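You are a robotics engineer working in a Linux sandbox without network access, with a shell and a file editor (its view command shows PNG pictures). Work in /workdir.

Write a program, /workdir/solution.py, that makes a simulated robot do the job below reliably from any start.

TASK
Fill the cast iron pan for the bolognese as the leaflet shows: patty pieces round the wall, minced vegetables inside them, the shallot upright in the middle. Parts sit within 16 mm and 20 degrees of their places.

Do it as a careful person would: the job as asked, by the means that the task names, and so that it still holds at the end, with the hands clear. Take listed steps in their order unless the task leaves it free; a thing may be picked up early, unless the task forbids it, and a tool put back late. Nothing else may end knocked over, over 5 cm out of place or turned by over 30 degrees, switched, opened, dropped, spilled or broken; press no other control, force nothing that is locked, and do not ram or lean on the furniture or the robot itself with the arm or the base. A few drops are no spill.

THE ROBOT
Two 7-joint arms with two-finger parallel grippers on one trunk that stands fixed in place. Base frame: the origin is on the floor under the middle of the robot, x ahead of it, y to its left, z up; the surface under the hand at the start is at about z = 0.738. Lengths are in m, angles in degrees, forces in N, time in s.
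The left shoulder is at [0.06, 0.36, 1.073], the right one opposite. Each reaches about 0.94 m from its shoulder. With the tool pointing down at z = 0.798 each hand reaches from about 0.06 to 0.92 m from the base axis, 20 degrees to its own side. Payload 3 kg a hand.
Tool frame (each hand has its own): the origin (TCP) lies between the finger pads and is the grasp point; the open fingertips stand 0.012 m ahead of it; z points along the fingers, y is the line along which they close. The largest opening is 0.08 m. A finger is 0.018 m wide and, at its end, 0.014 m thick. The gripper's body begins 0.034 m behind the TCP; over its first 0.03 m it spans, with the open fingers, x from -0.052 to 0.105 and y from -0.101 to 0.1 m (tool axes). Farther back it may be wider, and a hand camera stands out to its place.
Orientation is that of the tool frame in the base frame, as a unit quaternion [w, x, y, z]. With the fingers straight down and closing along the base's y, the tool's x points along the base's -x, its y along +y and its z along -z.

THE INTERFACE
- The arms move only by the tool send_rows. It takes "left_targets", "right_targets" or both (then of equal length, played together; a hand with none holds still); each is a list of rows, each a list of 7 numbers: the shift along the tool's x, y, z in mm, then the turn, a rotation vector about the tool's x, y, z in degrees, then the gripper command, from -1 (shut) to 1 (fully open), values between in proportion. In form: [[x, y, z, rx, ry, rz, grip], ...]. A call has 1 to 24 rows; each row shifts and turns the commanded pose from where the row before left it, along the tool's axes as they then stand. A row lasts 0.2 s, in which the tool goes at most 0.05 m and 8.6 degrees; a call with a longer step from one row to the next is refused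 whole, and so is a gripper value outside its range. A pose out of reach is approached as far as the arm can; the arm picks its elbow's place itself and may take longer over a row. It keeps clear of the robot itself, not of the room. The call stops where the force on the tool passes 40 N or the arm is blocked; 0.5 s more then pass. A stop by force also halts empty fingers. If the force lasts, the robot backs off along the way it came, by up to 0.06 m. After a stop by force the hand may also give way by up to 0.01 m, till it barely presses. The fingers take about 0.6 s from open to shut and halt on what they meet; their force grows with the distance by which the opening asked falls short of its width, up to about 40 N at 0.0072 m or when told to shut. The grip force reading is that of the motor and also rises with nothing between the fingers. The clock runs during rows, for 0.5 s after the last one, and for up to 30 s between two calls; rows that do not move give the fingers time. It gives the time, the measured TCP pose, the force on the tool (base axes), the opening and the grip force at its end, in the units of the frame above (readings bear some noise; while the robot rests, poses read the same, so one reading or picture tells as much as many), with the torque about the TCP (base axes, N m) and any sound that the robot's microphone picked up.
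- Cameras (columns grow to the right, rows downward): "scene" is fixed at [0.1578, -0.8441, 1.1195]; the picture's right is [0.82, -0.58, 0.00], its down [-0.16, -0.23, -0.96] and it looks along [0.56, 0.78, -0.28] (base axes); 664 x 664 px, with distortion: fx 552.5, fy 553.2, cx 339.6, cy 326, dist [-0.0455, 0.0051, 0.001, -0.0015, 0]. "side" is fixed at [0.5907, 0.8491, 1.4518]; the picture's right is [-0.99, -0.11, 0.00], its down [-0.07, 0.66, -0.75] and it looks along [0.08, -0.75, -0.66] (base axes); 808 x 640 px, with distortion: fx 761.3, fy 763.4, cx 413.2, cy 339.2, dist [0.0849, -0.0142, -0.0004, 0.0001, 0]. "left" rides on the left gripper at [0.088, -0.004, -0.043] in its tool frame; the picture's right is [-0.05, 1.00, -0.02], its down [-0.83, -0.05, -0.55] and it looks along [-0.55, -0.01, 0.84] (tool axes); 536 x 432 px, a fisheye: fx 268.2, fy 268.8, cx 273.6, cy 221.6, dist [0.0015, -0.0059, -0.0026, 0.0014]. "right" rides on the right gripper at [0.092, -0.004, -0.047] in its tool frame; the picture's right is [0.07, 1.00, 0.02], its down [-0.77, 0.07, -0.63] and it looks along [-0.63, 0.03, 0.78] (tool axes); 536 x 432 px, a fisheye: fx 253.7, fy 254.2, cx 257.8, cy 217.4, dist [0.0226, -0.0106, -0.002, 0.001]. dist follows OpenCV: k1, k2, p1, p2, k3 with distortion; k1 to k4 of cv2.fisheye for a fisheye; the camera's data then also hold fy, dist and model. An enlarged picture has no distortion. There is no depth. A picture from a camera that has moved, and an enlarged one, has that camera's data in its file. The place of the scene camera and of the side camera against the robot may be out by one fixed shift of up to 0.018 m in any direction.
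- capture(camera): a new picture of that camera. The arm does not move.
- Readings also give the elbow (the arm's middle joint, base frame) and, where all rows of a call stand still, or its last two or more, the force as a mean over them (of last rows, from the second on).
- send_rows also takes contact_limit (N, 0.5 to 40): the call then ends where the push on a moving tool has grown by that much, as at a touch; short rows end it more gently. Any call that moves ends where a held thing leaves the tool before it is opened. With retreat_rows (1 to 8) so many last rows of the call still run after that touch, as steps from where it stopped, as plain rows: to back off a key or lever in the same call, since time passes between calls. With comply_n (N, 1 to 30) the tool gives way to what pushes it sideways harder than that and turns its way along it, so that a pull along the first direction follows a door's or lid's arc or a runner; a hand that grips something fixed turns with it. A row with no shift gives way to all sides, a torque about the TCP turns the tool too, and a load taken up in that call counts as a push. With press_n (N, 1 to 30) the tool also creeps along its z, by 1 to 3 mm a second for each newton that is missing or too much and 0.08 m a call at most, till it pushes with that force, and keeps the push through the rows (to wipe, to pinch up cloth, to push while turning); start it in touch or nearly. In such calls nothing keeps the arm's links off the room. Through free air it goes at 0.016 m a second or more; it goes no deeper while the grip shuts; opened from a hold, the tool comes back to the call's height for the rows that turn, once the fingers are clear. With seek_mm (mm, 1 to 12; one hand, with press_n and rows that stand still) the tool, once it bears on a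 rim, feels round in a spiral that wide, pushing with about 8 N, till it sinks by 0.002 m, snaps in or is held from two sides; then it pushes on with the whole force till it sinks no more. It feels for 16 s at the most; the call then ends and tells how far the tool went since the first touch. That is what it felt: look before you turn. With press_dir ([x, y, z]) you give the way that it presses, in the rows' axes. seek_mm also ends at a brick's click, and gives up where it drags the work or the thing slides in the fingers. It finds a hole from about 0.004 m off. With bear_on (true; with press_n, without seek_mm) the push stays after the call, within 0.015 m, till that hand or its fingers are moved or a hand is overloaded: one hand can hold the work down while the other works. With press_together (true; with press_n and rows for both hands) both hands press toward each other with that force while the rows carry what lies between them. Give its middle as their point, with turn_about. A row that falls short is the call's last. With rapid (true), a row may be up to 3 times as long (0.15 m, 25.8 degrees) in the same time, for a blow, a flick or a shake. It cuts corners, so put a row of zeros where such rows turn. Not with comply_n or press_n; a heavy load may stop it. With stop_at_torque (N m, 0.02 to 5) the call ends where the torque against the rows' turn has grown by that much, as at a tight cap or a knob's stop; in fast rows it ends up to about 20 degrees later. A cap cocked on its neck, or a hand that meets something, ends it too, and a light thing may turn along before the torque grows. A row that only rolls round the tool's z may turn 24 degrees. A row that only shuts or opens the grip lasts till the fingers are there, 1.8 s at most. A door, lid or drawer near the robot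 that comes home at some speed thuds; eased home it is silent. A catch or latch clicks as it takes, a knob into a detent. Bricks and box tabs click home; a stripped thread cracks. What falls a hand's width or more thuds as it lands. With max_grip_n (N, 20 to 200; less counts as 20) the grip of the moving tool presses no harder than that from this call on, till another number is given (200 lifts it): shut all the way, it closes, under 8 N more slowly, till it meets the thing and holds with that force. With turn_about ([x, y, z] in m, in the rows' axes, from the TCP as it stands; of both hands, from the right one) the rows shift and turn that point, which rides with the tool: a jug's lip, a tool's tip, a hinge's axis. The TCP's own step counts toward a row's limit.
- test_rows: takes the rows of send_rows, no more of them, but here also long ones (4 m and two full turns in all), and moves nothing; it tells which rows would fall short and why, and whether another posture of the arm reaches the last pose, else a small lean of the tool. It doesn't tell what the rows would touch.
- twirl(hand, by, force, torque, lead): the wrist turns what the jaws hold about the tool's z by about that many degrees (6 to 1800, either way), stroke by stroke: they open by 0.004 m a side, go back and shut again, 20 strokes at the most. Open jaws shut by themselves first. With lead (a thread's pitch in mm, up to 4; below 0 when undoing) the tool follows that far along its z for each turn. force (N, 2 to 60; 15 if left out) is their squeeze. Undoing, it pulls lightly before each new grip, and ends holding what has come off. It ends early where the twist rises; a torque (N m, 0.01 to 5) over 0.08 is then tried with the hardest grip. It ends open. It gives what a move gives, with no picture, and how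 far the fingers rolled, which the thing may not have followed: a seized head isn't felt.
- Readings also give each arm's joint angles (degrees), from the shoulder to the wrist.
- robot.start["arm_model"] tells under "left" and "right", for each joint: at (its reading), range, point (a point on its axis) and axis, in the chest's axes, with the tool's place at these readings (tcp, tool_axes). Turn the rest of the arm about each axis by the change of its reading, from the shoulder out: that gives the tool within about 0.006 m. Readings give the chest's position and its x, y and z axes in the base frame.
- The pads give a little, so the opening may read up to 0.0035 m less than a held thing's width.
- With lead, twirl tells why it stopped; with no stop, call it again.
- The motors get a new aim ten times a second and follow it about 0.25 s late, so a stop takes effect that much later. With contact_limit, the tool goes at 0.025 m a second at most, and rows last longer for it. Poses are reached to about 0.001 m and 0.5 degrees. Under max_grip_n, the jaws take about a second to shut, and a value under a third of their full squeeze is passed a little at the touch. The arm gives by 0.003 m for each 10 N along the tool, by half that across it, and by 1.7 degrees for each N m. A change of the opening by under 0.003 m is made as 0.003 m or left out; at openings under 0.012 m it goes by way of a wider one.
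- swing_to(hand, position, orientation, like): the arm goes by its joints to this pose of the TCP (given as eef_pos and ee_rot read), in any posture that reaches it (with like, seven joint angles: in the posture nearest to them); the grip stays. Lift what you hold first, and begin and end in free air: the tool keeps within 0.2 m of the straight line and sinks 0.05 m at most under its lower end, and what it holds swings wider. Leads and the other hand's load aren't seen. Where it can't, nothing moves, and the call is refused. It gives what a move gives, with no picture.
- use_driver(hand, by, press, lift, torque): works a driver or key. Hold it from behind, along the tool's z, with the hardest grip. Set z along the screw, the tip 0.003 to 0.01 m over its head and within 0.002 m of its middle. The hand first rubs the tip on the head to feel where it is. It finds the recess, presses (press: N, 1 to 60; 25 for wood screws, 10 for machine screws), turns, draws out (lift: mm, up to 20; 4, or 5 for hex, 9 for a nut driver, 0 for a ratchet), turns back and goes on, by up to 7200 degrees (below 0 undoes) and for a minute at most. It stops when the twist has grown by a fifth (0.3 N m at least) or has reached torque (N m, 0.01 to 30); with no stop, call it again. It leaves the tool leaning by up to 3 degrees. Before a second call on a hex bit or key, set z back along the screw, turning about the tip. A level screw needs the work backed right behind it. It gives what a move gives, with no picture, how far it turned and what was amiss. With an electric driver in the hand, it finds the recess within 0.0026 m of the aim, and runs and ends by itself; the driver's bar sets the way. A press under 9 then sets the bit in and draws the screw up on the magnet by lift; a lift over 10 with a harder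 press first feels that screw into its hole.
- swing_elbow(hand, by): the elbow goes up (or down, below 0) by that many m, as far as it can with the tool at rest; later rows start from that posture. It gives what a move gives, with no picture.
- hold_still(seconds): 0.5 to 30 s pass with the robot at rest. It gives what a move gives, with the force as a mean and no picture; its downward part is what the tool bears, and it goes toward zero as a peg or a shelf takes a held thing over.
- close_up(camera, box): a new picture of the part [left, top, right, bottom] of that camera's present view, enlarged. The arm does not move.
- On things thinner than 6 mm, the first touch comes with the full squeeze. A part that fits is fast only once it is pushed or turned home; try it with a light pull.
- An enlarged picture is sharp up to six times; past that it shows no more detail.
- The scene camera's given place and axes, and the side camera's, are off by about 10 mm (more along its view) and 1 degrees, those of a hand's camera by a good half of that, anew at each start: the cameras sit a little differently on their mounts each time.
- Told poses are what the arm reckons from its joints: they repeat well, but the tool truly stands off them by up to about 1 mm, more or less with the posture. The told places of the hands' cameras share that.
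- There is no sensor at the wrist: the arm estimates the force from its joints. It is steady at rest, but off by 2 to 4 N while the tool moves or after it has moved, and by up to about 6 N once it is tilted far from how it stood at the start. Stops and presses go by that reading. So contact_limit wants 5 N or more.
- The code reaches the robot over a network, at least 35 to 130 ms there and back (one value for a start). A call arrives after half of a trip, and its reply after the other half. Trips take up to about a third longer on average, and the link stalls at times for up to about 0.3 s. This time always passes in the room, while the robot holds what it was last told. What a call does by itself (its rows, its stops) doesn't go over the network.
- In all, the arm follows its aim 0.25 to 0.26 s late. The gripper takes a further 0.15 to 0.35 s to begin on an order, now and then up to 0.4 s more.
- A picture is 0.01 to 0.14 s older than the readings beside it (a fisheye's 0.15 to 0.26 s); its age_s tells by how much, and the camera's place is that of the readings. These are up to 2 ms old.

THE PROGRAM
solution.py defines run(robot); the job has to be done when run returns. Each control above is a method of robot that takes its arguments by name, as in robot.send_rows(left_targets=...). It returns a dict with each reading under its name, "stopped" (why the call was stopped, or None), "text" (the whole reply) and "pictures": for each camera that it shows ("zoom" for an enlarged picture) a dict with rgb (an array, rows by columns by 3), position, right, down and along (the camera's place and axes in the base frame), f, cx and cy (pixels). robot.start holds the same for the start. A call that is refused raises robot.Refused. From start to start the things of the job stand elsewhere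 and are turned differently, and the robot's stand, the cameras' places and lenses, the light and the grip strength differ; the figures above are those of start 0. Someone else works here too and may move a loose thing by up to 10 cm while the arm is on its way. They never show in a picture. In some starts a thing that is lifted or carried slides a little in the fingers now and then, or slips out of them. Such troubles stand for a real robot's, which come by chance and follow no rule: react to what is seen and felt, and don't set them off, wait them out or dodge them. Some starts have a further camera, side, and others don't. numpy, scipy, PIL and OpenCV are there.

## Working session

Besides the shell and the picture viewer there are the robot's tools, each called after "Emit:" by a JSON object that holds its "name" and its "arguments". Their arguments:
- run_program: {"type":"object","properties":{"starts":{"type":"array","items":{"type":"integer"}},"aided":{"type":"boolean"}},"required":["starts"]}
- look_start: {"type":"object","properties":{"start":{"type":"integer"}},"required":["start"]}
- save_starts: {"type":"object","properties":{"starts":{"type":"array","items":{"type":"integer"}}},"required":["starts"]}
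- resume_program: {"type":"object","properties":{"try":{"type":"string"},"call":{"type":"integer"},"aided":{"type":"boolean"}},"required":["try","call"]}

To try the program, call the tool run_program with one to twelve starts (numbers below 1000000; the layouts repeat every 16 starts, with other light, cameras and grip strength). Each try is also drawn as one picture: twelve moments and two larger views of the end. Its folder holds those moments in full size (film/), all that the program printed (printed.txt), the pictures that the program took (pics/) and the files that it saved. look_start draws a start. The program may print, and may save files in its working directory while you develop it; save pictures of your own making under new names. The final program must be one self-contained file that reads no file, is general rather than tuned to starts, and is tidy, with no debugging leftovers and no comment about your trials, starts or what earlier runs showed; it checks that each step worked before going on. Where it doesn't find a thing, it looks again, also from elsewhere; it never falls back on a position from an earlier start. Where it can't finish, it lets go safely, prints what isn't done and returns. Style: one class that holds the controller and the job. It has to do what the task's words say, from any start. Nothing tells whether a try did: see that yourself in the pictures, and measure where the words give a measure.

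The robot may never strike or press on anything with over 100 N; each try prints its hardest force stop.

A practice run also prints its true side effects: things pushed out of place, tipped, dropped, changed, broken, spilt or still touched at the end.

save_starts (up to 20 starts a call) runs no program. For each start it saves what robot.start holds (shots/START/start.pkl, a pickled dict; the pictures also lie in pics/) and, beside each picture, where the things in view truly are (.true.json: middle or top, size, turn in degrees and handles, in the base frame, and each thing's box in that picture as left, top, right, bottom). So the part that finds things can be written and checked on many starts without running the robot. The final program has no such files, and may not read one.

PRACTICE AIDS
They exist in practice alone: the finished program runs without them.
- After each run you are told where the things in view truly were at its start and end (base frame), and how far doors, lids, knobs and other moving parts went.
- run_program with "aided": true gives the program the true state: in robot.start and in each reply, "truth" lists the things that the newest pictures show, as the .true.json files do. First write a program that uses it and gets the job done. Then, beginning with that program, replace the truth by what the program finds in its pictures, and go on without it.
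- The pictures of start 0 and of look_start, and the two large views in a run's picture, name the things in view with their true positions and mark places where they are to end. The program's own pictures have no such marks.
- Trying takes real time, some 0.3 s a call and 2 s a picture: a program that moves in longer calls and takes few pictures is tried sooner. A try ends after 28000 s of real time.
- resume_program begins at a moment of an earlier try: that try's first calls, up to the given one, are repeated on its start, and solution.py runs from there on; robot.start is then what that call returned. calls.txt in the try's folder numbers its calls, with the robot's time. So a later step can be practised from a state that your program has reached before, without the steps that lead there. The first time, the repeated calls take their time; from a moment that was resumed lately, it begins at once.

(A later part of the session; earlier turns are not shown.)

View /workdir/tmp/a.png

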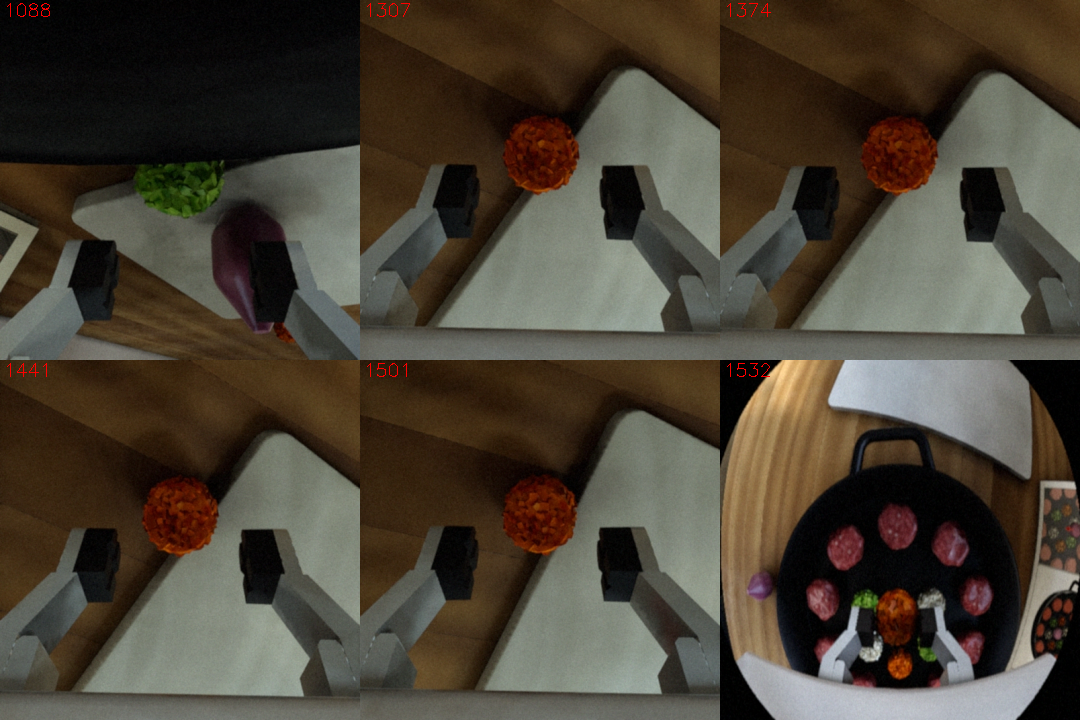

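```bash
cd /workdir; wc -l parts/*.py; cat parts/f_job.py
```

```text
  195 parts/a_head.py
  204 parts/b_motion.py
  265 parts/c_vision.py
  232 parts/d_pieces.py
  264 parts/e_room.py
  294 parts/f_job.py
 1454 total
    # ---------------------------------------------------------------- looking

    def view_from(self, hand, eye, yaw, lean):
        rotation = attitude(yaw, lean)
        self.travel(hand, np.array(eye) - rotation.apply(self.camera[hand].eye), rotation)
        self.wait(1.0)
        return self.capture(hand)

    def calibrate(self, hand, pan_middle):
        """Find how a camera sits on its bracket, and what white looks like to it."""
        side = SIDE[hand]
        board = pan_middle * FLAT + (0, 0.34 * side, self.table + BOARD_TOP)
        eye = (0.62 - 0.02 * self.setbacks, board[1], 0.99)
        views = [self.view_from(hand, eye, yaw * side, lean)
                 for yaw, lean in ((80, 10), (0, 0), (0, 36), (-90, 10), (-170, 0))]
        views.insert(0, views.pop(2))
        error = self.fit_mount(views)
        self.white[hand] = self.white_of([self.plan_view(view, board, 0.15, 0.002)
                                          for view in views])
        self.mount_error[hand] = error

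    def view_pan(self):
        """A picture from high over the table; after a setback, from a little elsewhere."""
        return self.view_from("right", (0.52, -0.1, 1.12) + 0.02 * self.jitter(3) * FLAT, 15, 15)

    def feel_floor(self, spot):
        """The height at which the fingertips touch twice running."""
        rotation, below = attitude(0, 0), spot + (self.table - 0.01) * UP
        self.travel("right", below + CRUISE * UP, rotation)
        self.creep("right", below + 0.05 * UP, rotation)
        heights = [np.inf]
        while len(heights) < 5 and self.creep("right", below, rotation, 0.001) > 0.003:
            heights.append(self.pose("right")[0][2] - FINGER[0, 1, 2])
            if heights[-2] - heights[-1] < 0.001:
                return heights[-1]
        raise Setback("the pan's floor was not felt")

    def find_pan(self):
        """Locate the pan, feel for the height of its floor, and locate the leaflet."""
        rough_middle = self.spot_pan(self.view_pan())[0]
        for hand in ("left", "right"):
            if hand not in self.white:
                self.calibrate(hand, rough_middle)
        pan = self.fit_pan(self.view_pan())
        if not self.leaflet:
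            floor = self.feel_floor(pan.middle)
            view = self.view_pan()
            if apart(self.fit_pan(view).middle, pan.middle) > 0.01:
                raise Setback("the pan has moved while its floor was felt")
            self.table = floor - PAN_BOTTOM
            pan = self.fit_pan(view)
            eyes = [pan.middle + (-0.1, side, 1.08) for side in (0.01, -0.07)]
            self.leaflet = self.fit_leaflet(
                [self.view_from("right", eye, 0, -12) for eye in eyes], pan)
        self.pan = pan

    def look(self, hand, spot, distance, twist=None):
        """Take a stereo pair of a spot and bring the list of pieces up to date."""
        spot = spot * FLAT + (self.table + 0.025) * UP
        first, second = self.viewpoint(hand, spot, distance, 0.045 + distance / 8,
                                       self.twist(hand) if twist is None else twist)
        half_angle = 32 if distance == NEAR else 38
        self.grip[hand] = 1.0
        self.travel(hand, *first)
        self.wait(1.0)
        views = [self.close_up(hand, spot, half_angle)]
        position, rotation = self.pose(hand)
        self.move(hand, position + second[0] - first[0], rotation)
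        if self.shortfall(hand, position) < 0.03:
            raise Setback(f"the {hand} hand could not step aside")
        self.wait(1.0)
        views.append(self.close_up(hand, spot, half_angle))
        scan = self.stereo(views, spot, distance * half_angle / 52, 0.0003 + distance / 550)
        found = self.find_pieces(scan, self.white[hand])
        self.pieces = found + [piece for piece in self.pieces if piece.doubt < 5
                               and not self.overlaps(piece, found) and not self.gone(scan, piece)]
        self.fresh = found if distance == NEAR else []
        self.board = self.find_board(scan.plans[0]) if distance == NEAR else None

    def gone(self, scan, piece):
        return self.in_view(scan, piece) and not any(
            self.shows_shape(plan, piece) and self.shows_colour(plan, piece) for plan in scan.plans)

    def shows_shape(self, plan, piece):
        """Whether a plan view has this piece's outline where it is thought to be."""
        contour, contrast = self.contour(plan, piece)
        return contrast > 0.45 and abs(self.excess_mm(plan, piece, contour)).mean() < 2.8

    def shows_colour(self, plan, piece):
        chroma = np.median(plan.chroma[self.silhouette(plan, piece)], 0)
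        return self.colour_misfit(piece.kind, chroma) < 1.5

    def missing(self):
        needed = Counter(kind for step in STEPS for kind, _, _ in step)
        return (needed - Counter(piece.kind for piece in self.pieces)).total()

    def search(self):
        """While a piece is missing, look over the boards, then more closely, then farther out.

        Each round begins with what the one before has seen only in part.
        """
        boards = [(-0.1, 0.26), (-0.1, 0.44), (0.14, 0.44), (0.14, 0.26)]
        closely = list(product((0.18, 0.08, -0.02, -0.12), (0.24, 0.34, 0.44)))
        round_pan = list((self.pan.radius + 0.025) * heading(np.arange(18, 180, 36))[:, :2])
        beyond = [(-0.24, 0.1), (-0.26, 0.34), (-0.18, 0.54), (0.1, 0.54), (0.28, 0.36)]
        rounds = ((FAR, boards), (NEAR, closely + round_pan), (FAR, beyond), (NEAR, []))
        last, self.glimpses = self.last_spot, []
        for distance, offsets in rounds:
            spots = [self.by_pan(back, side * out) for side in (-1, 1) for back, out in offsets]
            spots.append(self.pan.middle)
            if last is not None:
                spots = sorted([last, *spots], key=lambda spot: (
                    self.nearest_hand(spot) != self.nearest_hand(last), apart(spot, last)))
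            unknown = [piece for piece in self.glimpses if not self.overlaps(piece, self.pieces)]
            self.glimpses = []
            for spot in [piece.middle for piece in unknown] + spots:
                if not self.missing():
                    return
                try:
                    self.look(self.nearest_hand(spot), spot, distance)
                except TROUBLES as setback:
                    print(f"Searching on: {setback}")

    def hidden(self, piece, eye):
        """Whether the pan or other food covers part of a piece from here."""
        line = np.linspace(piece.middle, eye, 30)
        others = [other for other in self.pieces if other is not piece]
        room = np.minimum(self.off_pan(line), self.off_food(line, others))
        return (room < np.linspace(self.size(piece.kind)[0], 0.003, 30)).any()

    def check_piece(self, hand, piece):
        """Make sure that a piece is still there, unless it was twice missed and refound here."""
        view = self.close_up(hand, piece.middle, 26)
        sight = unit(view.eye - piece.middle)
        plan = self.plan_view(view, piece.middle, 0.05, 0.0006, bearing(sight) + 90, sight)
        self.describe(plan, self.white[hand])
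        false_alarms = sum(apart(piece.middle, spot) < 0.004 for spot in self.missed_at)
        if not (self.shows_shape(plan, piece) or self.hidden(piece, view.eye) or false_alarms > 1):
            self.missed_at.append(piece.middle)
            raise Setback(f"the {piece.kind} is no longer where it was seen")

    def shows_rim(self, hand):
        """Whether a hand sees most of the rim where it was measured."""
        pan, view = self.pan, self.capture(hand)
        edge = self.rim_points(view, pan.middle, pan.radius, 0.025)
        rays = unit(edge - view.eye)
        past_load = rays @ unit(self.pose(hand)[0] - view.eye) < 0.95
        on_rim = abs((apart(edge, pan.middle) - pan.radius) * rays[:, 2]) < 0.0035
        return on_rim[past_load].sum() > 0.62 * max(past_load.sum(), 30)

    def check_pan(self, hand):
        """Make sure that the pan has not moved; in doubt, from high over it."""
        if not self.shows_rim(hand):
            spot = self.pan.middle + self.rim_level(self.pan.radius) * UP
            self.travel(hand, *self.viewpoint(hand, spot, FAR, 0, self.twist(hand))[0])
            self.wait(1.0)
            if apart(self.fit_pan(self.capture(hand)).middle, spot) > 0.009:
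                raise PanMoved("the pan is no longer where it was seen")

    # ---------------------------------------------------------------- the job

    @staticmethod
    def over(pose, height):
        """A pose backed off upward, parallel to the pads."""
        position, rotation = pose
        closing = rotation.apply([0, 1, 0])
        return position + height * unit(UP - closing[2] * closing), rotation

    def rise(self, hand):
        """Leave a piece slowly, then go up to the travelling height."""
        self.move(hand, *self.over(self.pose(hand), 0.025), 0.008)
        position, rotation = self.pose(hand)
        self.move(hand, np.maximum(position, (-9, -9, self.table + CRUISE)), rotation, 0.025)

    def take(self, move):
        hand, piece = move.hand, move.piece
        self.set_opening(hand, move.opening)
        try:
            self.travel(hand, *self.over(move.pick, 0.022 + self.size(piece.kind)[1]), 0.004)
            self.check_piece(hand, piece)
            shortfall = self.creep(hand, *move.pick)
            if self.state["stopped"]:
                self.move(hand, *self.over(self.pose(hand), 0.002))
            if shortfall > 0.005:
                raise Setback(f"the fingers did not get down beside the {piece.kind}")
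            if not self.pinch(hand, move.width):
                self.set_opening(hand, move.opening)
                self.pieces.remove(piece)
                raise Setback(f"the fingers did not feel the {piece.kind}")
        finally:
            self.rise(hand)

    def let_go(self, hand):
        self.set_opening(hand, self.opening(hand) + 2 * JAW_STEP)
        self.rise(hand)

    def set_down(self, hand, pose):
        """Lower what the hand holds onto a pose, by touch from the rim's height, and let go."""
        self.travel(hand, *self.over(pose, RIM_HEIGHT * self.pan.radius), 0.006)
        if self.creep(hand, *pose) > 0.02:
            raise Setback("something lies under the piece")
        self.let_go(hand)

    def put_back(self, hand, pose):
        """Return a held piece to where it lay; failing that, lower it onto what is below."""
        try:
            self.set_down(hand, pose)
        except Setback:
            position, rotation = self.pose(hand)
            self.creep(hand, position * FLAT + pose[0] * UP, rotation)
            self.let_go(hand)

    def carry(self, move):
        """Bring a held piece to its place, or else back to where it lay."""
        hand, piece = move.hand, move.piece
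        self.pieces.remove(piece)
        try:
            if self.holding(hand):
                position, rotation = move.put
                self.travel(hand, position * FLAT + (self.table + CRUISE) * UP, rotation)
            if not self.holding(hand):
                raise Setback(f"the {piece.kind} slipped from the fingers")
            self.check_pan(hand)
            self.set_down(hand, move.put)
        except TROUBLES:
            if self.holding(hand):
                self.put_back(hand, move.pick)
            self.last_spot = self.pose(hand)[0]
            raise
        piece.middle, piece.axis = move.place.middle, move.place.axis
        self.pieces.append(piece)
        self.last_spot = self.pan.middle

    def advance(self):
        """Move one piece and look at the result."""
        for _ in range(5):
            if self.missing() > self.unfound:
                self.search()
                self.unfound = self.missing()
            steps, loose = self.progress()
            if not steps:
                return
            move = self.next_move(steps, loose)
            if np.isinf(move.cost):
                doubtful = self.wanted(steps, loose) or steps[0]
                spot = self.chance.choice([thing.middle for thing in doubtful])
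                self.look(self.nearest_hand(spot), spot, NEAR)
                self.leeway = min(self.leeway + 0.002, 0.015)
                raise Setback("no piece can be brought to an open place")
            self.last_spot = move.piece.middle
            if move.piece in self.fresh:
                self.take(move)
                self.carry(move)
                return self.look(move.hand, self.last_spot, FAR)
            move.piece.doubt += 1
            self.look(move.hand, move.piece.middle, NEAR, self.to_polar(move.hand, *move.pick)[5])
        raise Setback("no piece was seen well enough to take it")

    def open_places(self):
        if not self.pan:
            return [kind for step in STEPS for kind, _, _ in step]
        return [place.kind for places in self.progress()[0] for place in places]

    def fill(self):
        """Work until the pan is full, or until a dozen rounds have brought nothing."""
        fewest, idle = len(self.open_places()), 0
        while self.open_places() and idle < 12:
            try:
                if not self.pan:
                    self.find_pan()
                self.advance()
            except TROUBLES as setback:
                print(f"Trying again: {setback}")
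                self.setbacks, self.unfound, self.fresh = self.setbacks + 1, 0, []
                if isinstance(setback, PanMoved):
                    self.pieces = [piece for piece in self.pieces if not self.in_pan(piece)]
                    self.pan, self.last_spot = None, self.pan.middle
            idle += 1
            if len(self.open_places()) < fewest:
                fewest, idle, self.setbacks = len(self.open_places()), 0, 0

    def run(self):
        self.fill()
        for hand in SIDE:
            try:
                self.park(hand)
            except Setback as setback:
                print(f"Not done: {setback}")
        left = ", ".join(f"{count} {kind}" for kind, count in Counter(self.open_places()).items())
        print(f"Not done: the pan still lacks {left}" if left else "The pan is filled.")


def run(robot):
    PanFiller(robot).run()
```

```bash
cd /workdir; cat parts/a_head.py parts/b_motion.py
```

```text
"""Fill the cast iron pan as the leaflet shows.

The hand cameras find the pan, the leaflet and the food in stereo pairs. Each piece is taken
with a light pinch, set down on its place and looked at again. Lengths are in m and angles in
degrees, unless a name says otherwise.
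"""
from collections import Counter
from itertools import product
from types import SimpleNamespace

import cv2
import numpy as np
from scipy.ndimage import gaussian_filter
from scipy.optimize import least_squares, linear_sum_assignment
from scipy.spatial import ConvexHull
from scipy.spatial.transform import Rotation

UP = np.array([0.0, 0.0, 1.0])
FLAT = np.array([1.0, 1.0, 0.0])
SIDE = {"right": -1, "left": 1}
SHOULDER = {hand: np.array([0.06, 0.36 * side, 1.073]) for hand, side in SIDE.items()}

# Boxes in the tool frame as (low corner, high corner); a finger's y counts from its pad.
FINGER = np.array([[(-0.009, 0, -0.007), (0.009, 0.014, 0.0125)],
                   [(-0.0105, 0, -0.016), (0.0105, 0.021, -0.011)],
                   [(-0.0105, 0, -0.037), (0.0105, 0.026, -0.02)]])
PALM = np.array([[(-0.019, -0.101, -0.06), (0.019, 0.101, -0.0365)],
                 [(-0.027, -0.101, -0.11), (0.027, 0.101, -0.08)],
                 [(-0.052, -0.025, -0.082), (-0.026, 0.025, -0.046)],
                 [(0.07, -0.016, -0.066), (0.098, 0.016, -0.047)],
                 [(0.03, -0.016, -0.09), (0.113, 0.016, -0.066)],
                 [(-0.045, -0.045, -0.3), (0.045, 0.045, -0.12)]])
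# The wrist's motor, from the end of the arm: ahead, to the right and along the tool.
WRIST = np.array([(-0.14, -0.06, -0.05), (-0.04, 0.13, 0.05)])

# The leaflet's steps: kind, distance from the middle in pan radii, angle from a handle.
STEPS = (
    [("patty", 0.705, angle) for angle in range(0, 360, 72)],
    [("patty", 0.705, angle) for angle in range(36, 360, 72)],
    [(kind, 0.315, 60 * i) for i, kind in enumerate(("carrot", "celery", "onion") * 2)],
    [("shallot", 0.0, 0)],
)

# Outlines of the food about its upright axis: (radius, height) in pan radii.
DRUM = np.array([(0, -1), (0.85, -1), (1, -0.6), (1, 0.6), (0.85, 1), (0, 1)])
BULB = np.array([(0, -1), (0.62, -1), (0.96, -0.62), (1, 0.13), (0.92, 0.29), (0.17, 1), (0, 1)])
OUTLINES = {"patty": DRUM * (0.143, 0.082), "shallot": BULB * (0.1215, 0.17),
            **dict.fromkeys(("carrot", "celery", "onion"), DRUM * (0.107, 0.075))}

# Hue range and saturation range of the food in log chromaticity, against the white boards.
COLOURS = {"patty": ((-40, 17), (0.36, 1.25)), "shallot": ((10, 60), (0.3, 2.0)),
           "carrot": ((-78, -13), (1.0, 4.0)), "celery": ((-130, -88), (0.5, 4.0)),
           "onion": ((-180, 180), (0.0, 0.28))}

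# Ways to hold a piece: the hand's lean from its axis, its roll (90 takes it by the faces), the
# TCP's height over its middle, how far back along the fingers the TCP stays to gain reach or
# room, and how much worse than the best this is.
LEANS, REACHING = range(-36, 67, 6), (-36, -30, -24, *range(24, 79, 6))
GRASPS = [(lean, 0, rise, short, cost + (lean / 25) ** 2)
          for leans, rise, short, cost in (
              (LEANS, 0.006, 0, 0), (LEANS, 0.0095, 0, 0.8), (LEANS, 0.0125, 0, 6),
              (REACHING, 0.006, 0.012, 3), (REACHING, 0.0095, 0.012, 5),
              ((72, 78), 0.002, 0.016, 8), ((72, 78), 0.002, 0.019, 16))
          for lean in leans] + [(90, roll, 0, 0.009, 0) for roll in (-90, 90)]

LYING_SLOPE = 0.18      # of the shallot's axis when it lies on its side
RIM_HEIGHT = 0.414      # in pan radii
RIM_BEVEL = 0.0017
PAN_BOTTOM = 0.005
BOARD_TOP = 0.010
CRUISE = 0.11           # least height of a travelling TCP over the table
JAW_STEP = 0.003        # the jaws' smallest move
PINCH = 1.15            # N; carries a piece and is far from denting it
TOUCH = 0.33            # N; more than empty jaws read on average
NEAR, FAR = 0.16, 0.28  # camera distances for one piece and for many


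class Record(SimpleNamespace):
    """Named values; a record equals only itself."""
    __eq__, __hash__ = object.__eq__, object.__hash__

    def but(self, **changes):
        return Record(**{**vars(self), **changes})


class Setback(Exception):
    """A step did not work out."""


class PanMoved(Setback):
    """The pan has to be found anew."""


# A picture that the arithmetic cannot make sense of is a setback like any other.
TROUBLES = (Setback, ValueError, IndexError, RuntimeError, cv2.error)


def unit(v):
    return v / np.linalg.norm(v, axis=-1, keepdims=True)


def heading(angle):
    """Level unit vectors at these angles from the base's x."""
    angle = np.radians(angle)
    return np.stack([np.cos(angle), np.sin(angle), np.zeros_like(angle)], -1)


def bearing(v):
    return np.degrees(np.arctan2(v[..., 1], v[..., 0]))


def wrapped(angle):
    return (angle + 180) % 360 - 180


def apart(a, b):
    """Distance as seen from above."""
    return np.sqrt((a[..., 0] - b[..., 0]) ** 2 + (a[..., 1] - b[..., 1]) ** 2)


def dot(a, b):
    return (a * b).sum(-1)


def tilt(axis):
    return np.degrees(np.arccos(np.clip(axis[..., 2], -1, 1)))


def tilting(axis):
    """Rotation vector that takes the vertical to this axis."""
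    return heading(bearing(axis) + 90) * np.radians(tilt(axis))[..., None]


def yawing(angle):
    return Rotation.from_rotvec(np.multiply.outer(angle, UP), degrees=True)


def attitude(yaw, lean, roll=0):
    """Fingers down, rolled, leant forward (camera up), then turned about the vertical."""
    angles = np.stack(np.broadcast_arrays(yaw, 180 + lean, roll), -1)
    return Rotation.from_euler("ZYZ", angles, degrees=True)


def box_edges(low, high, spacing):
    """Points along the edges of a box."""
    axes = [np.linspace(a, b, round((b - a) / spacing + 1.5)) for a, b in zip(low, high)]
    grid = np.stack(np.meshgrid(*axes), -1).reshape(-1, 3)
    return grid[((grid == low) | (grid == high)).sum(1) >= 2]


def outside(*gaps):
    """Distance from a block, given how far beyond each of its faces; below 0 inside."""
    gaps = np.stack(gaps)
    return np.sqrt((np.maximum(gaps, 0) ** 2).sum(0)) + np.minimum(gaps.max(0), 0)


def penalty(value, easy, limit):
    """A cost that grows from the easy value to the limit and is endless past it."""
    share = np.maximum((value - easy) / (limit - easy), 0)
    return np.where(share > 1, np.inf, 8 * share ** 2)


def blur(image, sigma):
    return cv2.GaussianBlur(image.astype(np.float32), (0, 0), sigma)


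def grown(mask, pixels):
    """The mask widened by so many pixels, or narrowed if they are below 0."""
    disc = cv2.getStructuringElement(cv2.MORPH_ELLIPSE, (2 * round(abs(pixels)) + 1,) * 2)
    return (cv2.dilate if pixels > 0 else cv2.erode)(mask.astype(np.uint8), disc) > 0


class PanFiller:
    """The controller of both arms and the job."""

    def __init__(self, robot):
        self.robot = robot
        self.state = robot.start
        self.grip = dict.fromkeys(SIDE, 1.0)
        self.parked = dict.fromkeys(SIDE, False)
        self.camera = {hand: self.camera_on_tool(hand) for hand in SIDE}
        self.mount_error = {hand: np.zeros(6) for hand in SIDE}
        self.white = {}
        self.table = 0.738
        self.pan = self.leaflet = self.board = None
        self.pieces = []
        self.fresh = []
        self.glimpses = []
        self.missed_at = []
        self.last_spot = None
        self.leeway = 0.009
        self.unfound = 0
        self.setbacks = 0
        self.chance = np.random.default_rng(0)

    # ---------------------------------------------------------------- arms

    def pose(self, hand):
        w, *xyz = self.state[f"{hand}_ee_rot"]
        return np.array(self.state[f"{hand}_eef_pos"]), Rotation.from_quat([*xyz, w])

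    def opening(self, hand):
        return self.state[f"{hand}_gripper_width"]

    @staticmethod
    def to_polar(hand, position, rotation):
        """Poses as radius, bearing and height from the shoulder, two tilts and the twist."""
        angle = bearing(position - SHOULDER[hand])
        local = yawing(-angle) * rotation
        swing = tilting(-local.apply(UP))
        twist = bearing((Rotation.from_rotvec(-swing) * local).apply([-1, 0, 0]))
        return np.stack([apart(position, SHOULDER[hand]), angle, position[..., 2], swing[..., 0],
                         swing[..., 1], wrapped(twist + 45 * SIDE[hand])], -1)

    @staticmethod
    def from_polar(hand, polar):
        radius, angle, height, *swing, twist = polar.T
        position = SHOULDER[hand] * FLAT + heading(angle) * radius[:, None] + UP * height[:, None]
        swing = Rotation.from_rotvec(np.stack([*swing, 0 * twist], -1))
        return position, yawing(angle) * swing * attitude(twist - 45 * SIDE[hand], 0)

    def twist(self, hand):
        return self.to_polar(hand, *self.pose(hand))[5]

    @staticmethod
    def posture(hand, position, rotation):
        """Distance from shoulder to wrist, the wrist's bend and its roll, with the elbow up."""
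        upper, fore = 0.3266, 0.3928
        x, y, z = np.moveaxis(rotation.as_matrix(), -1, 0)
        forearm = flange = position - 0.207 * z - SHOULDER[hand]
        for _ in range(3):
            offset = unit(forearm - dot(forearm, z)[..., None] * z)
            wrist = flange - 0.088 * offset
            span = np.linalg.norm(wrist, axis=-1)
            cosine = np.minimum((span ** 2 + fore ** 2 - upper ** 2) / (2 * span * fore), 1)
            slope = (np.arcsin(wrist[..., 2] / span) - np.arccos(cosine) - 0.2116)[..., None]
            forearm = np.cos(slope) * heading(bearing(wrist)) + np.sin(slope) * UP
        bend = np.arccos(dot(forearm, z)) * np.sign(dot(offset, wrist * FLAT))
        roll = np.degrees(np.arctan2(-dot(offset, y), -dot(offset, x)))
        return span, np.degrees(bend), wrapped(roll + 45 * SIDE[hand])

    def path(self, hand, corners, stride=0.045):
        """Poses a row apart along these polar corners."""
        polar = [corners[:1]]
        for start, end in zip(corners, corners[1:]):
            position, rotation = self.from_polar(hand, np.linspace(start, end, 11))
            shift = np.linalg.norm(np.diff(position, axis=0), axis=1).max() / stride
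            turn = np.degrees((rotation[:-1].inv() * rotation[1:]).magnitude().max()) / 8
            polar.append(np.linspace(start, end, int(10 * max(shift, turn) + 1.999))[1:])
        return self.from_polar(hand, np.vstack([*polar, corners[-1], corners[-1]]))

    def order(self, control, **arguments):
        try:
            self.state = control(**arguments)
        except self.robot.Refused as refusal:
            raise Setback(f"a move was refused: {refusal}") from refusal

    def send(self, hand, steps, **options):
        """Play these steps with the present grip; tells why the arm stopped, if it did."""
        rows = [[*map(float, step), self.grip[hand]] for step in steps]
        for first in range(0, len(rows), 24):
            self.order(self.robot.send_rows, **{f"{hand}_targets": rows[first:first + 24]},
                       **options)
            if self.state["stopped"]:
                break
        return self.state["stopped"]

    def follow(self, hand, position, rotation, **options):
        back = rotation[:-1].inv()
        return self.send(hand, np.c_[1000 * back.apply(np.diff(position, axis=0)),
                                     (back * rotation[1:]).as_rotvec(degrees=True)], **options)

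    def move(self, hand, position, rotation, stride=0.045, **options):
        corners = [self.to_polar(hand, *pose) for pose in (self.pose(hand), (position, rotation))]
        return self.follow(hand, *self.path(hand, np.array(corners), stride), **options)

    def creep(self, hand, position, rotation, stride=0.004):
        """Move slowly and stop at a touch; tells how far short of the goal the hand is."""
        self.move(hand, position, rotation, stride, contact_limit=6)
        return self.shortfall(hand, position)

    def shortfall(self, hand, position):
        return np.linalg.norm(self.pose(hand)[0] - position)

    def route(self, hand, goal):
        """A path up, over and down, drawn in as far as the room and the wrist call for."""
        ends = np.array([self.to_polar(hand, *self.pose(hand)), goal])
        lifted = ends.copy()
        lifted[:, 2] = np.maximum(ends[:, 2], self.table + CRUISE)
        routes = []
        for radius in (1.0, 0.78, 0.72, 0.66, 0.6, 0.54):
            for kept_tilt in (1.0, 0.5, 0.0):
                inner = lifted * (1, 1, 1, kept_tilt, kept_tilt, 1)
                inner[:, 0] = np.minimum(inner[:, 0], radius)
                poses = self.path(hand, np.array([ends[0], lifted[0], *inner, lifted[1], ends[1]]))
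                span, bend, roll = self.posture(hand, *poses)
                faults = [(span.max() - 0.705) / 0.005, (25 - bend.min()) / 4,
                          (abs(roll).max() - 160) / 4]
                if self.leaflet:
                    room = self.off_room(self.hand_points(hand, *poses, self.opening(hand)))
                    if room.min() < min(room[0].min() - 0.002, 0):
                        continue
                    faults.append((0.025 - room.min()) / 0.005)
                routes.append((np.maximum(faults, 0).sum() + len(span) / 30, poses))
        if not routes:
            raise Setback(f"the {hand} hand has no clear way")
        return min(routes, key=lambda route: route[0])[1]

    def travel(self, hand, position, rotation, tolerance=0.02):
        """Go to a pose in free air, with the other arm out of the way."""
        for other in SIDE:
            if other != hand:
                self.park(other)
        self.parked[hand] = False
        if self.shortfall(hand, position) > 0.2:
            self.mend_posture(hand)
        stop = self.follow(hand, *self.route(hand, self.to_polar(hand, position, rotation)))
        if not stop and self.shortfall(hand, position) > tolerance:
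            stop = self.move(hand, position, rotation)
        if stop or self.shortfall(hand, position) > tolerance:
            raise Setback(f"the {hand} hand did not get there: {stop or 'out of reach'}")

    def mend_posture(self, hand):
        """Bring an elbow that has drifted aside back up, and unwind a twisted shoulder."""
        sideways = heading(bearing(self.pose(hand)[0] - SHOULDER[hand]) + 90)
        elbow = self.state[f"{hand}_elbow"] - SHOULDER[hand]
        if abs(elbow @ sideways) > 0.4 * elbow[2] + 0.01:
            self.order(self.robot.swing_elbow, hand=hand, by=0.15)
        if abs(self.state[f"{hand}_joint angles"][2]) > 95:
            self.withdraw(hand, 0.5, 0, 1.05)
            self.order(self.robot.swing_to, hand=hand, position=self.state[f"{hand}_eef_pos"],
                       orientation=self.state[f"{hand}_ee_rot"],
                       like=[0, 0, 0, 130, 0, 50, self.state[f"{hand}_joint angles"][6]])

    def withdraw(self, hand, radius, angle, height):
        """Go to a place in free air with the fingers down."""
        goal = (radius, angle * SIDE[hand], height, 0, 0, self.twist(hand))
        if self.follow(hand, *self.route(hand, goal)):
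            raise Setback(f"the {hand} hand was stopped on its way back")

    def park(self, hand):
        """Wait high up and drawn in, where the other hand never works."""
        if not self.parked[hand]:
            self.mend_posture(hand)
            self.withdraw(hand, 0.39, 23, 1.0)
            self.parked[hand] = True

    def wait(self, seconds):
        self.order(self.robot.hold_still, seconds=seconds)

    def set_opening(self, hand, width):
        self.grip[hand] = float(min(width / 0.04 - 1, 1))
        if self.send(hand, np.zeros((1, 6))):
            self.wait(1.0)

    def squeeze(self, hand, readings):
        """Mean grip force over the present reading and further ones."""
        forces = [self.state[f"{hand}_finger_force"]]
        while len(forces) < readings:
            self.wait(0.5)
            forces.append(self.state[f"{hand}_finger_force"])
        return np.mean(forces)

    def holding(self, hand):
        return self.squeeze(hand, 1) > PINCH or self.squeeze(hand, 6) > TOUCH

    def step_in(self, hand):
        """Close the jaws by their smallest move.

        An order for about two thirds of a step is carried out as a whole one. The opening asked
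        thus stays above the one reached, and the jaws do not bear down on the soft food.
        """
        before = self.opening(hand)
        for share in (0.685, 0.78, 0.87):
            self.set_opening(hand, before - share * JAW_STEP)
            if self.opening(hand) < before - 0.001 or self.squeeze(hand, 1) > PINCH:
                break

    def pinch(self, hand, width):
        """Close to about this width, then little by little until a light force is felt.

        The last step has to begin well clear of the piece, or the jaws bear down after all. So
        the more a piece yields, the less force is taken to be enough.
        """
        aim, enough = width, PINCH
        while aim > width - 0.0075:
            for _ in range(round((self.opening(hand) - aim) / JAW_STEP)):
                self.step_in(hand)
                if self.squeeze(hand, 1) > PINCH:
                    break
            felt = self.squeeze(hand, 4)
            if felt > enough:
                return True
            enough *= 0.65 if felt > TOUCH else 1
            aim = min(aim - 0.0002, self.opening(hand) - 0.0009)
            self.set_opening(hand, aim + JAW_STEP + 0.004)
            self.set_opening(hand, aim + JAW_STEP)
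        return False
```

```bash
cd /workdir; cat parts/e_room.py; cat tmp/t_pinch.py; cat tmp/build.sh
```

```text
    # ---------------------------------------------------------------- clearances

    @staticmethod
    def hand_points(hand, position, rotation, opening):
        """Points along the edges of the hand and the wrist, for each of these poses."""
        finger = np.vstack([box_edges(*box, 0.007) for box in FINGER])
        finger = finger + np.reshape(opening, (-1, 1, 1)) * (0, 0.5, 0)
        palm = np.vstack([box_edges(*box, 0.018) for box in PALM])
        points = [position[:, None] + part @ rotation.inv().as_matrix()
                  for part in (finger, finger * (1, -1, 1), palm)]
        along = rotation.apply(UP)
        flange = position - 0.207 * along
        axle = unit(np.cross(along, flange - SHOULDER[hand]))
        frame = np.stack([np.cross(axle, along), axle, along], 1)
        wrist = flange[:, None] + box_edges(*WRIST, 0.1) @ frame
        return np.hstack([*points, wrist]).astype(np.float32)

    def off_room(self, points):
        """Distance from the leaflet, the wall and sill behind it, and what flanks the work."""
        card = self.leaflet
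        offset = points - card.foot
        left, back, up = (offset @ axis for axis in (card.axes[0], unit(card.axes[1] * FLAT), UP))
        stand = outside(abs(left) - card.half, offset @ card.axes[2],
                        up - 1.5 * card.half * card.axes[1, 2])
        sill = outside(0.09 - back, 0.27 - up)
        flanks = outside(np.minimum(left + 0.6, 0.75 - left), -0.22 - back)
        return np.min([stand, sill, flanks, 0.175 - back], 0)

    def off_pan(self, points):
        """Distance from the pan's flaring wall and from its handles."""
        pan = self.pan
        along, across = (abs((points - pan.middle) @ heading(pan.angle + turn)) for turn in (0, 90))
        out, above = apart(points, pan.middle), points[..., 2] - self.rim_level(pan.radius)
        wall = outside(0.97 * pan.radius + 0.17 * np.minimum(above, 0) - out,
                       out - pan.radius - 0.003, above)
        handles = outside(abs(along - 1.13 * pan.radius) - 0.13 * pan.radius,
                          across - 0.28 * pan.radius, above)
        return np.minimum(wall, handles)

    def off_board(self, points):
        """Distance from the board last seen."""
        room = points[..., 2] - self.table - BOARD_TOP
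        low = room < 0.005
        beyond = (points[low, :2] @ self.board[:, :2].T + self.board[:, 2]).max(-1)
        room[low] = outside(beyond - 0.002, room[low])
        return room

    def off_food(self, points, pieces):
        room = np.ones(points.shape[:-1])
        for piece in pieces:
            surface = self.surface(piece)
            beside = apart(points, piece.middle) - apart(surface, piece.middle).max()
            room = np.minimum(room, outside(beside, points[..., 2] - surface[:, 2].max()))
        return room

    def fixed(self, points):
        """Which of these points belong to the pan or the room."""
        return np.minimum(self.off_pan(points), self.off_room(points)) < 0.005

    def sight_room(self, spot, eye):
        """How closely the pan or the room comes to the lines of sight to a spot."""
        line = np.linspace(spot, eye, 30)[1:]
        return np.minimum(self.off_pan(line), self.off_room(line)).min(0)

    # ---------------------------------------------------------------- planning

    def strain(self, hand, position, rotation):
        """Cost of these poses for the arm."""
        span, bend, roll = self.posture(hand, position, rotation)
        twist = self.to_polar(hand, position, rotation)[:, 5]
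        return (penalty(span, 0.69, 0.7175) + penalty(span, 0.32, 0.24) + penalty(bend, 32, 18)
                + penalty(np.maximum(abs(roll), abs(twist)), 150, 163))

    def jitter(self, count):
        """Random costs, so that what is tried after a setback differs from what failed."""
        return self.chance.uniform(0, min(self.setbacks, 4), count)

    def viewpoint(self, hand, spot, distance, baseline, twist):
        """The two hand poses of a stereo pair that looks down on a spot, near this twist."""
        yaw, lean, off_axis = (grid.ravel() for grid in np.meshgrid(
            np.arange(0, 360, 15), np.arange(-12, 37, 8), (30, 40, 50)))
        rotation = attitude(yaw, lean)
        eye = spot - distance * attitude(yaw, lean - off_axis).apply(UP)
        position = eye - rotation.apply(self.camera[hand].eye)
        cost = (((off_axis - lean) / 20) ** 2 + (off_axis > 45) + self.jitter(len(yaw))
                + abs(self.to_polar(hand, position, rotation)[:, 5] - twist) / 60)
        sidestep = rotation.apply([0, baseline / 2, 0])
        for step in (-sidestep, sidestep):
            points = self.hand_points(hand, position + step, rotation, 0.08)
            room = np.minimum(self.off_room(points), self.off_pan(points))
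            room = np.minimum(room, points[..., 2] - self.table - 0.055).min(1)
            cost += (self.strain(hand, position + step, rotation) + penalty(room, 0.025, 0.012)
                     + 400 * np.maximum(0.02 - self.sight_room(spot, eye + step), 0))
        best = cost.argmin()
        if np.isinf(cost[best]):
            raise Setback(f"the {hand} hand has no view of a spot")
        return [(position[best] + side * sidestep[best], rotation[best]) for side in (-1, 1)]

    def holds(self, hand, piece, grid, slack, others, floor):
        """The poses and costs of the hand at a piece, for a grid of yaws and grasps.

        The jaws stand so many steps wider than the width at which they barely touch soft food,
        or squeeze the firm shallot a little.
        """
        yaw, lean, roll, rise, short, _ = grid.T
        radius, half = self.size(piece.kind)
        width = 1.96 * np.where(roll, half, radius) - 0.0012 * (piece.kind == "shallot")
        opening = width + slack * JAW_STEP
        upright, frame = attitude(yaw, lean, roll), Rotation.from_rotvec(tilting(piece.axis))
        rotation = frame * upright
        position = piece.middle + frame.apply(rise[:, None] * UP
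                                              - short[:, None] * upright.apply(UP) * FLAT)
        cost = np.maximum(self.strain(hand, position, rotation),
                          self.strain(hand, position * FLAT + (self.table + CRUISE) * UP, rotation))
        close = [other for other in others if apart(other.middle, piece.middle) < 0.14]
        usable = np.flatnonzero(np.isfinite(cost))
        points = self.hand_points(hand, position[usable], rotation[usable], opening[usable])
        for distance, easy, limit in ((lambda p: p[..., 2] - floor, 0.003, 0.001),
                                      (self.off_pan, 0.007, 0.002),
                                      (self.off_room, 0.016, 0.004),
                                      (lambda p: self.off_room(p + CRUISE * UP), 0.008, 0.004),
                                      (lambda p: self.off_food(p, close), 0.007, -0.001)):
            cost[usable] += penalty(distance(points).min(1), easy, limit)
            clear = np.isfinite(cost[usable])
            usable, points = usable[clear], points[clear]
        if self.board is not None and floor < self.table + BOARD_TOP - 0.002:
            cost[usable] += np.clip(5000 * (0.003 - self.off_board(points).min(1)), 0, 30)
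        return Record(position=position, rotation=rotation, cost=cost + self.jitter(len(cost)),
                      twist=self.to_polar(hand, position, rotation)[:, 5], width=width,
                      opening=opening)

    def pick_options(self, hand, piece, grid):
        """Holds square to a piece, tipped toward the arm for reach, or less slanted than it is."""
        others = [other for other in self.pieces if other is not piece]
        floor = np.clip(self.surface(piece)[:, 2].min(),
                        self.table + PAN_BOTTOM * self.in_pan(piece), self.table + BOARD_TOP)
        inward = heading(bearing(SHOULDER[hand] - piece.middle))
        steady, slant = piece.kind != "shallot", tilt(piece.axis)
        axes = [(piece.axis, 0), (unit(piece.axis + (0.2 if steady else 0.12) * inward), 6)]
        axes += [(Rotation.from_rotvec(tilting(piece.axis) * (1 - by / slant)).apply(UP), by / 6)
                 for by in (12, 24) if steady and by < slant + 5]
        for (axis, cost), (slack, more) in product(axes, ((4, 0), (2, 7))):
            holds = self.holds(hand, piece.but(axis=axis), grid, slack, others, floor)
            closing = holds.rotation.apply([0, 1, 0])
            holds.cost += (cost + more + 6 * abs(closing @ UP) + 8 * abs(closing @ piece.axis)
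                           + abs(holds.twist - self.twist(hand)) / 200)
            yield holds

    def place_options(self, hand, place, grid, others):
        """Holds that let a piece go on this place or just over it."""
        if self.off_food(self.surface(place), others).min() > 0.002:
            for drop, cost in ((0.001, 0), (0.005, 3)):
                holds = self.holds(hand, place.but(middle=place.middle + drop * UP), grid, 2,
                                   others, self.surface(place)[:, 2].min())
                holds.cost += cost
                yield holds

    def plan_move(self, hand, piece, place, grid, picks):
        """The best pair of holds with the same grasp, so that the piece arrives as it should."""
        best = Record(cost=np.inf)
        others = [other for other in self.pieces if other is not piece]
        index = np.arange(len(grid)).reshape(-1, len(GRASPS))
        i, k = (rows.ravel() for rows in np.broadcast_arrays(index[:, None], index[None]))
        for put in self.place_options(hand, place, grid, others):
            for pick in picks:
                cost = (pick.cost[i] + put.cost[k] + grid[i, -1]
                        + abs(pick.twist[i] - put.twist[k]) / 150)
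                n = cost.argmin()
                if cost[n] < best.cost:
                    best = Record(cost=cost[n], hand=hand, piece=piece, place=place,
                                  pick=(pick.position[i[n]], pick.rotation[i[n]]),
                                  put=(put.position[k[n]], put.rotation[k[n]]),
                                  width=pick.width[i[n]], opening=pick.opening[i[n]])
        return best

    def resting(self, kind, spot, level, axis=UP):
        place = Record(kind=kind, middle=spot * FLAT, axis=axis)
        place.middle[2] = self.table + level - self.surface(place)[:, 2].min()
        return place

    def by_pan(self, back, left):
        """A spot on the table, so far behind the pan's middle and to its left."""
        across = self.leaflet.axes[0]
        return self.pan.middle + back * np.cross(across, UP) + left * across

    @staticmethod
    def nearest_hand(spot):
        return "left" if spot[1] > 0 else "right"

    def progress(self):
        """The open places of each step, and the pieces that are not on a place."""
        pan, steps, loose = self.pan, [], list(self.pieces)
        for step in STEPS:
            steps.append([])
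            for kind, out, angle in step:
                spot = pan.middle + out * pan.radius * heading(pan.angle + angle)
                there = [piece for piece in loose if piece.kind == kind
                         and apart(piece.middle, spot) < self.leeway and tilt(piece.axis) < 17
                         and self.surface(piece)[:, 2].min() < self.table + 0.011]
                if there:
                    loose.remove(there[0])
                else:
                    steps[-1].append(self.resting(kind, spot, PAN_BOTTOM))
        return [places for places in steps if places], loose

    @staticmethod
    def wanted(steps, loose):
        return [piece for piece in loose if any(piece.kind == place.kind for place in steps[0])]

    def candidates(self, steps, loose):
        """Moves that serve the first open step, each with a handicap.

        Besides the direct ones there are moves to the free table before the pan: they hand a
        piece over to the other arm, get it out of another piece's way, stand it up, or lay it
        where it can be stood up.
        """
        places = sum(steps, [])
        stretch = np.array([[apart(place.middle, SHOULDER[self.nearest_hand(piece.middle)]) ** 6
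                             + 100 * (piece.kind != place.kind) for piece in loose]
                            for place in places])
        shared_out = {places[i]: self.nearest_hand(loose[k].middle)
                      for i, k in zip(*linear_sum_assignment(stretch))}
        wanted = self.wanted(steps, loose)
        spots = [self.by_pan(-self.pan.radius - before, left)
                 for before, left in ((0.07, 0), (0.09, 0.11), (0.09, -0.11))]
        for piece in loose:
            handicap = 2.5 * (piece not in self.fresh) + 2 * (not self.in_pan(piece))
            handicap += 2 * max(0, piece.doubt - 2)
            hand = self.nearest_hand(piece.middle)
            arms = [arm for arm in SIDE if apart(piece.middle, SHOULDER[arm]) < 0.91
                    and piece.middle[1] * SIDE[arm] > -0.28]
            for place, arm in product(steps[0], arms):
                if piece.kind == place.kind:
                    crossing = 4 * (arm != shared_out.get(place)) + 2 * (arm != hand)
                    yield handicap + crossing, arm, piece, place
            aside = tilt(piece.axis) < 14 and apart(np.array(spots), piece.middle).min() < 0.03
            in_way = any(apart(piece.middle, other.middle) < 0.07 for other in wanted + steps[0])
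            axes = [(UP, 12 if piece in wanted else 18)]
            if tilt(piece.axis) > 60:
                axes.append((yawing(180 - bearing(piece.axis)).apply(piece.axis), 35))
            if in_way and not aside:
                for spot, (axis, more) in product(spots, axes):
                    yield handicap + more, hand, piece, self.resting(piece.kind, spot, 0, axis)

    def next_move(self, steps, loose):
        """The cheapest move; if it is a hard one, the angles between the grid's are tried too."""
        best = Record(cost=np.inf)
        moves = sorted(self.candidates(steps, loose), key=lambda move: move[0])
        for first_yaw, more_lean in ((0, 0), (5, 3), (5, 0), (0, 3)):
            grid = np.array([(yaw, lean + more_lean, *rest)
                             for yaw in range(first_yaw, 360, 10) for lean, *rest in GRASPS])
            picks = {}
            for handicap, hand, piece, place in moves:
                if best.cost < handicap + 6:
                    break
                if (hand, piece) not in picks:
                    picks[hand, piece] = list(self.pick_options(hand, piece, grid))
                plan = self.plan_move(hand, piece, place, grid, picks[hand, piece])
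                plan.cost += handicap
                best = min(best, plan, key=lambda option: option.cost)
            if best.cost < 20:
                break
        return best

import glob,re,sys,numpy as np
from collections import defaultdict
D=[.298,.301,.293,.281,.272,.275,.3,.263,.287,.284,.278,.286,.296,.268,.278,.271]
rows=defaultdict(list)
for f in sorted(glob.glob('runs/0[2-9][0-9]_start*/log.txt')):
    if int(f[5:8])<int(sys.argv[1]): continue
    st=int(re.search(r'start(\d+)',f).group(1)); kind=None; stops=0
    for l in open(f):
        w=l.split()
        if len(w)<2: continue
        if w[1]=='TAKE': kind=w[3]; stops=0; lean=float(re.search(r'lean (\d+)',l).group(1))
        if w[1]=='STOP' and 'left the tool' in l: stops+=1
        if w[1]=='PINCH':
            m=[(float(a.split(':')[0]),float(a.split(':')[1][:-1])) for a in w[3:] if a.endswith('m')]
            if m: rows[kind if kind in('patty','shallot') else 'veg'].append((st%16,float(w[2]),m[0][0],m[0][1],len(m),m[-1][0],m[-1][1],stops,lean,st))
for k,r in rows.items():
    r=np.array(r); print(k,len(r),'first force pct',np.percentile(r[:,3],[1,5,25,50,75,95,99,100]),'last',np.percentile(r[:,6],[1,5,50,95,99,100]))
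    one=r[r[:,4]==1]
    print('  stop share by last force',[(a,int(s.sum()),round((r[s,7]>0).mean(),2)) for a in np.arange(0.6,3.2,0.2).round(1) for s in [(r[:,6]>=a-.01)&(r[:,6]<a+0.19)] if s.any()])
    for L in np.argsort(D):
        q=r[r[:,0]==L]
        if len(q): print('  L',L,D[L],len(q),'aim',np.median(q[:,1]).round(1),q[:,1].min(),'first F',np.percentile(q[:,3],[5,50,95,100]).round(1),'open-aim',np.percentile(q[:,2]-q[:,1],[5,50,95]).round(1))
cd /workdir; cat parts/*.py > solution.py; [ "$1" = d ] && cat tmp/debug_tail.py $2 >> solution.py; python3 -c "import ast;ast.parse(open('solution.py').read())"; wc -l solution.py
```

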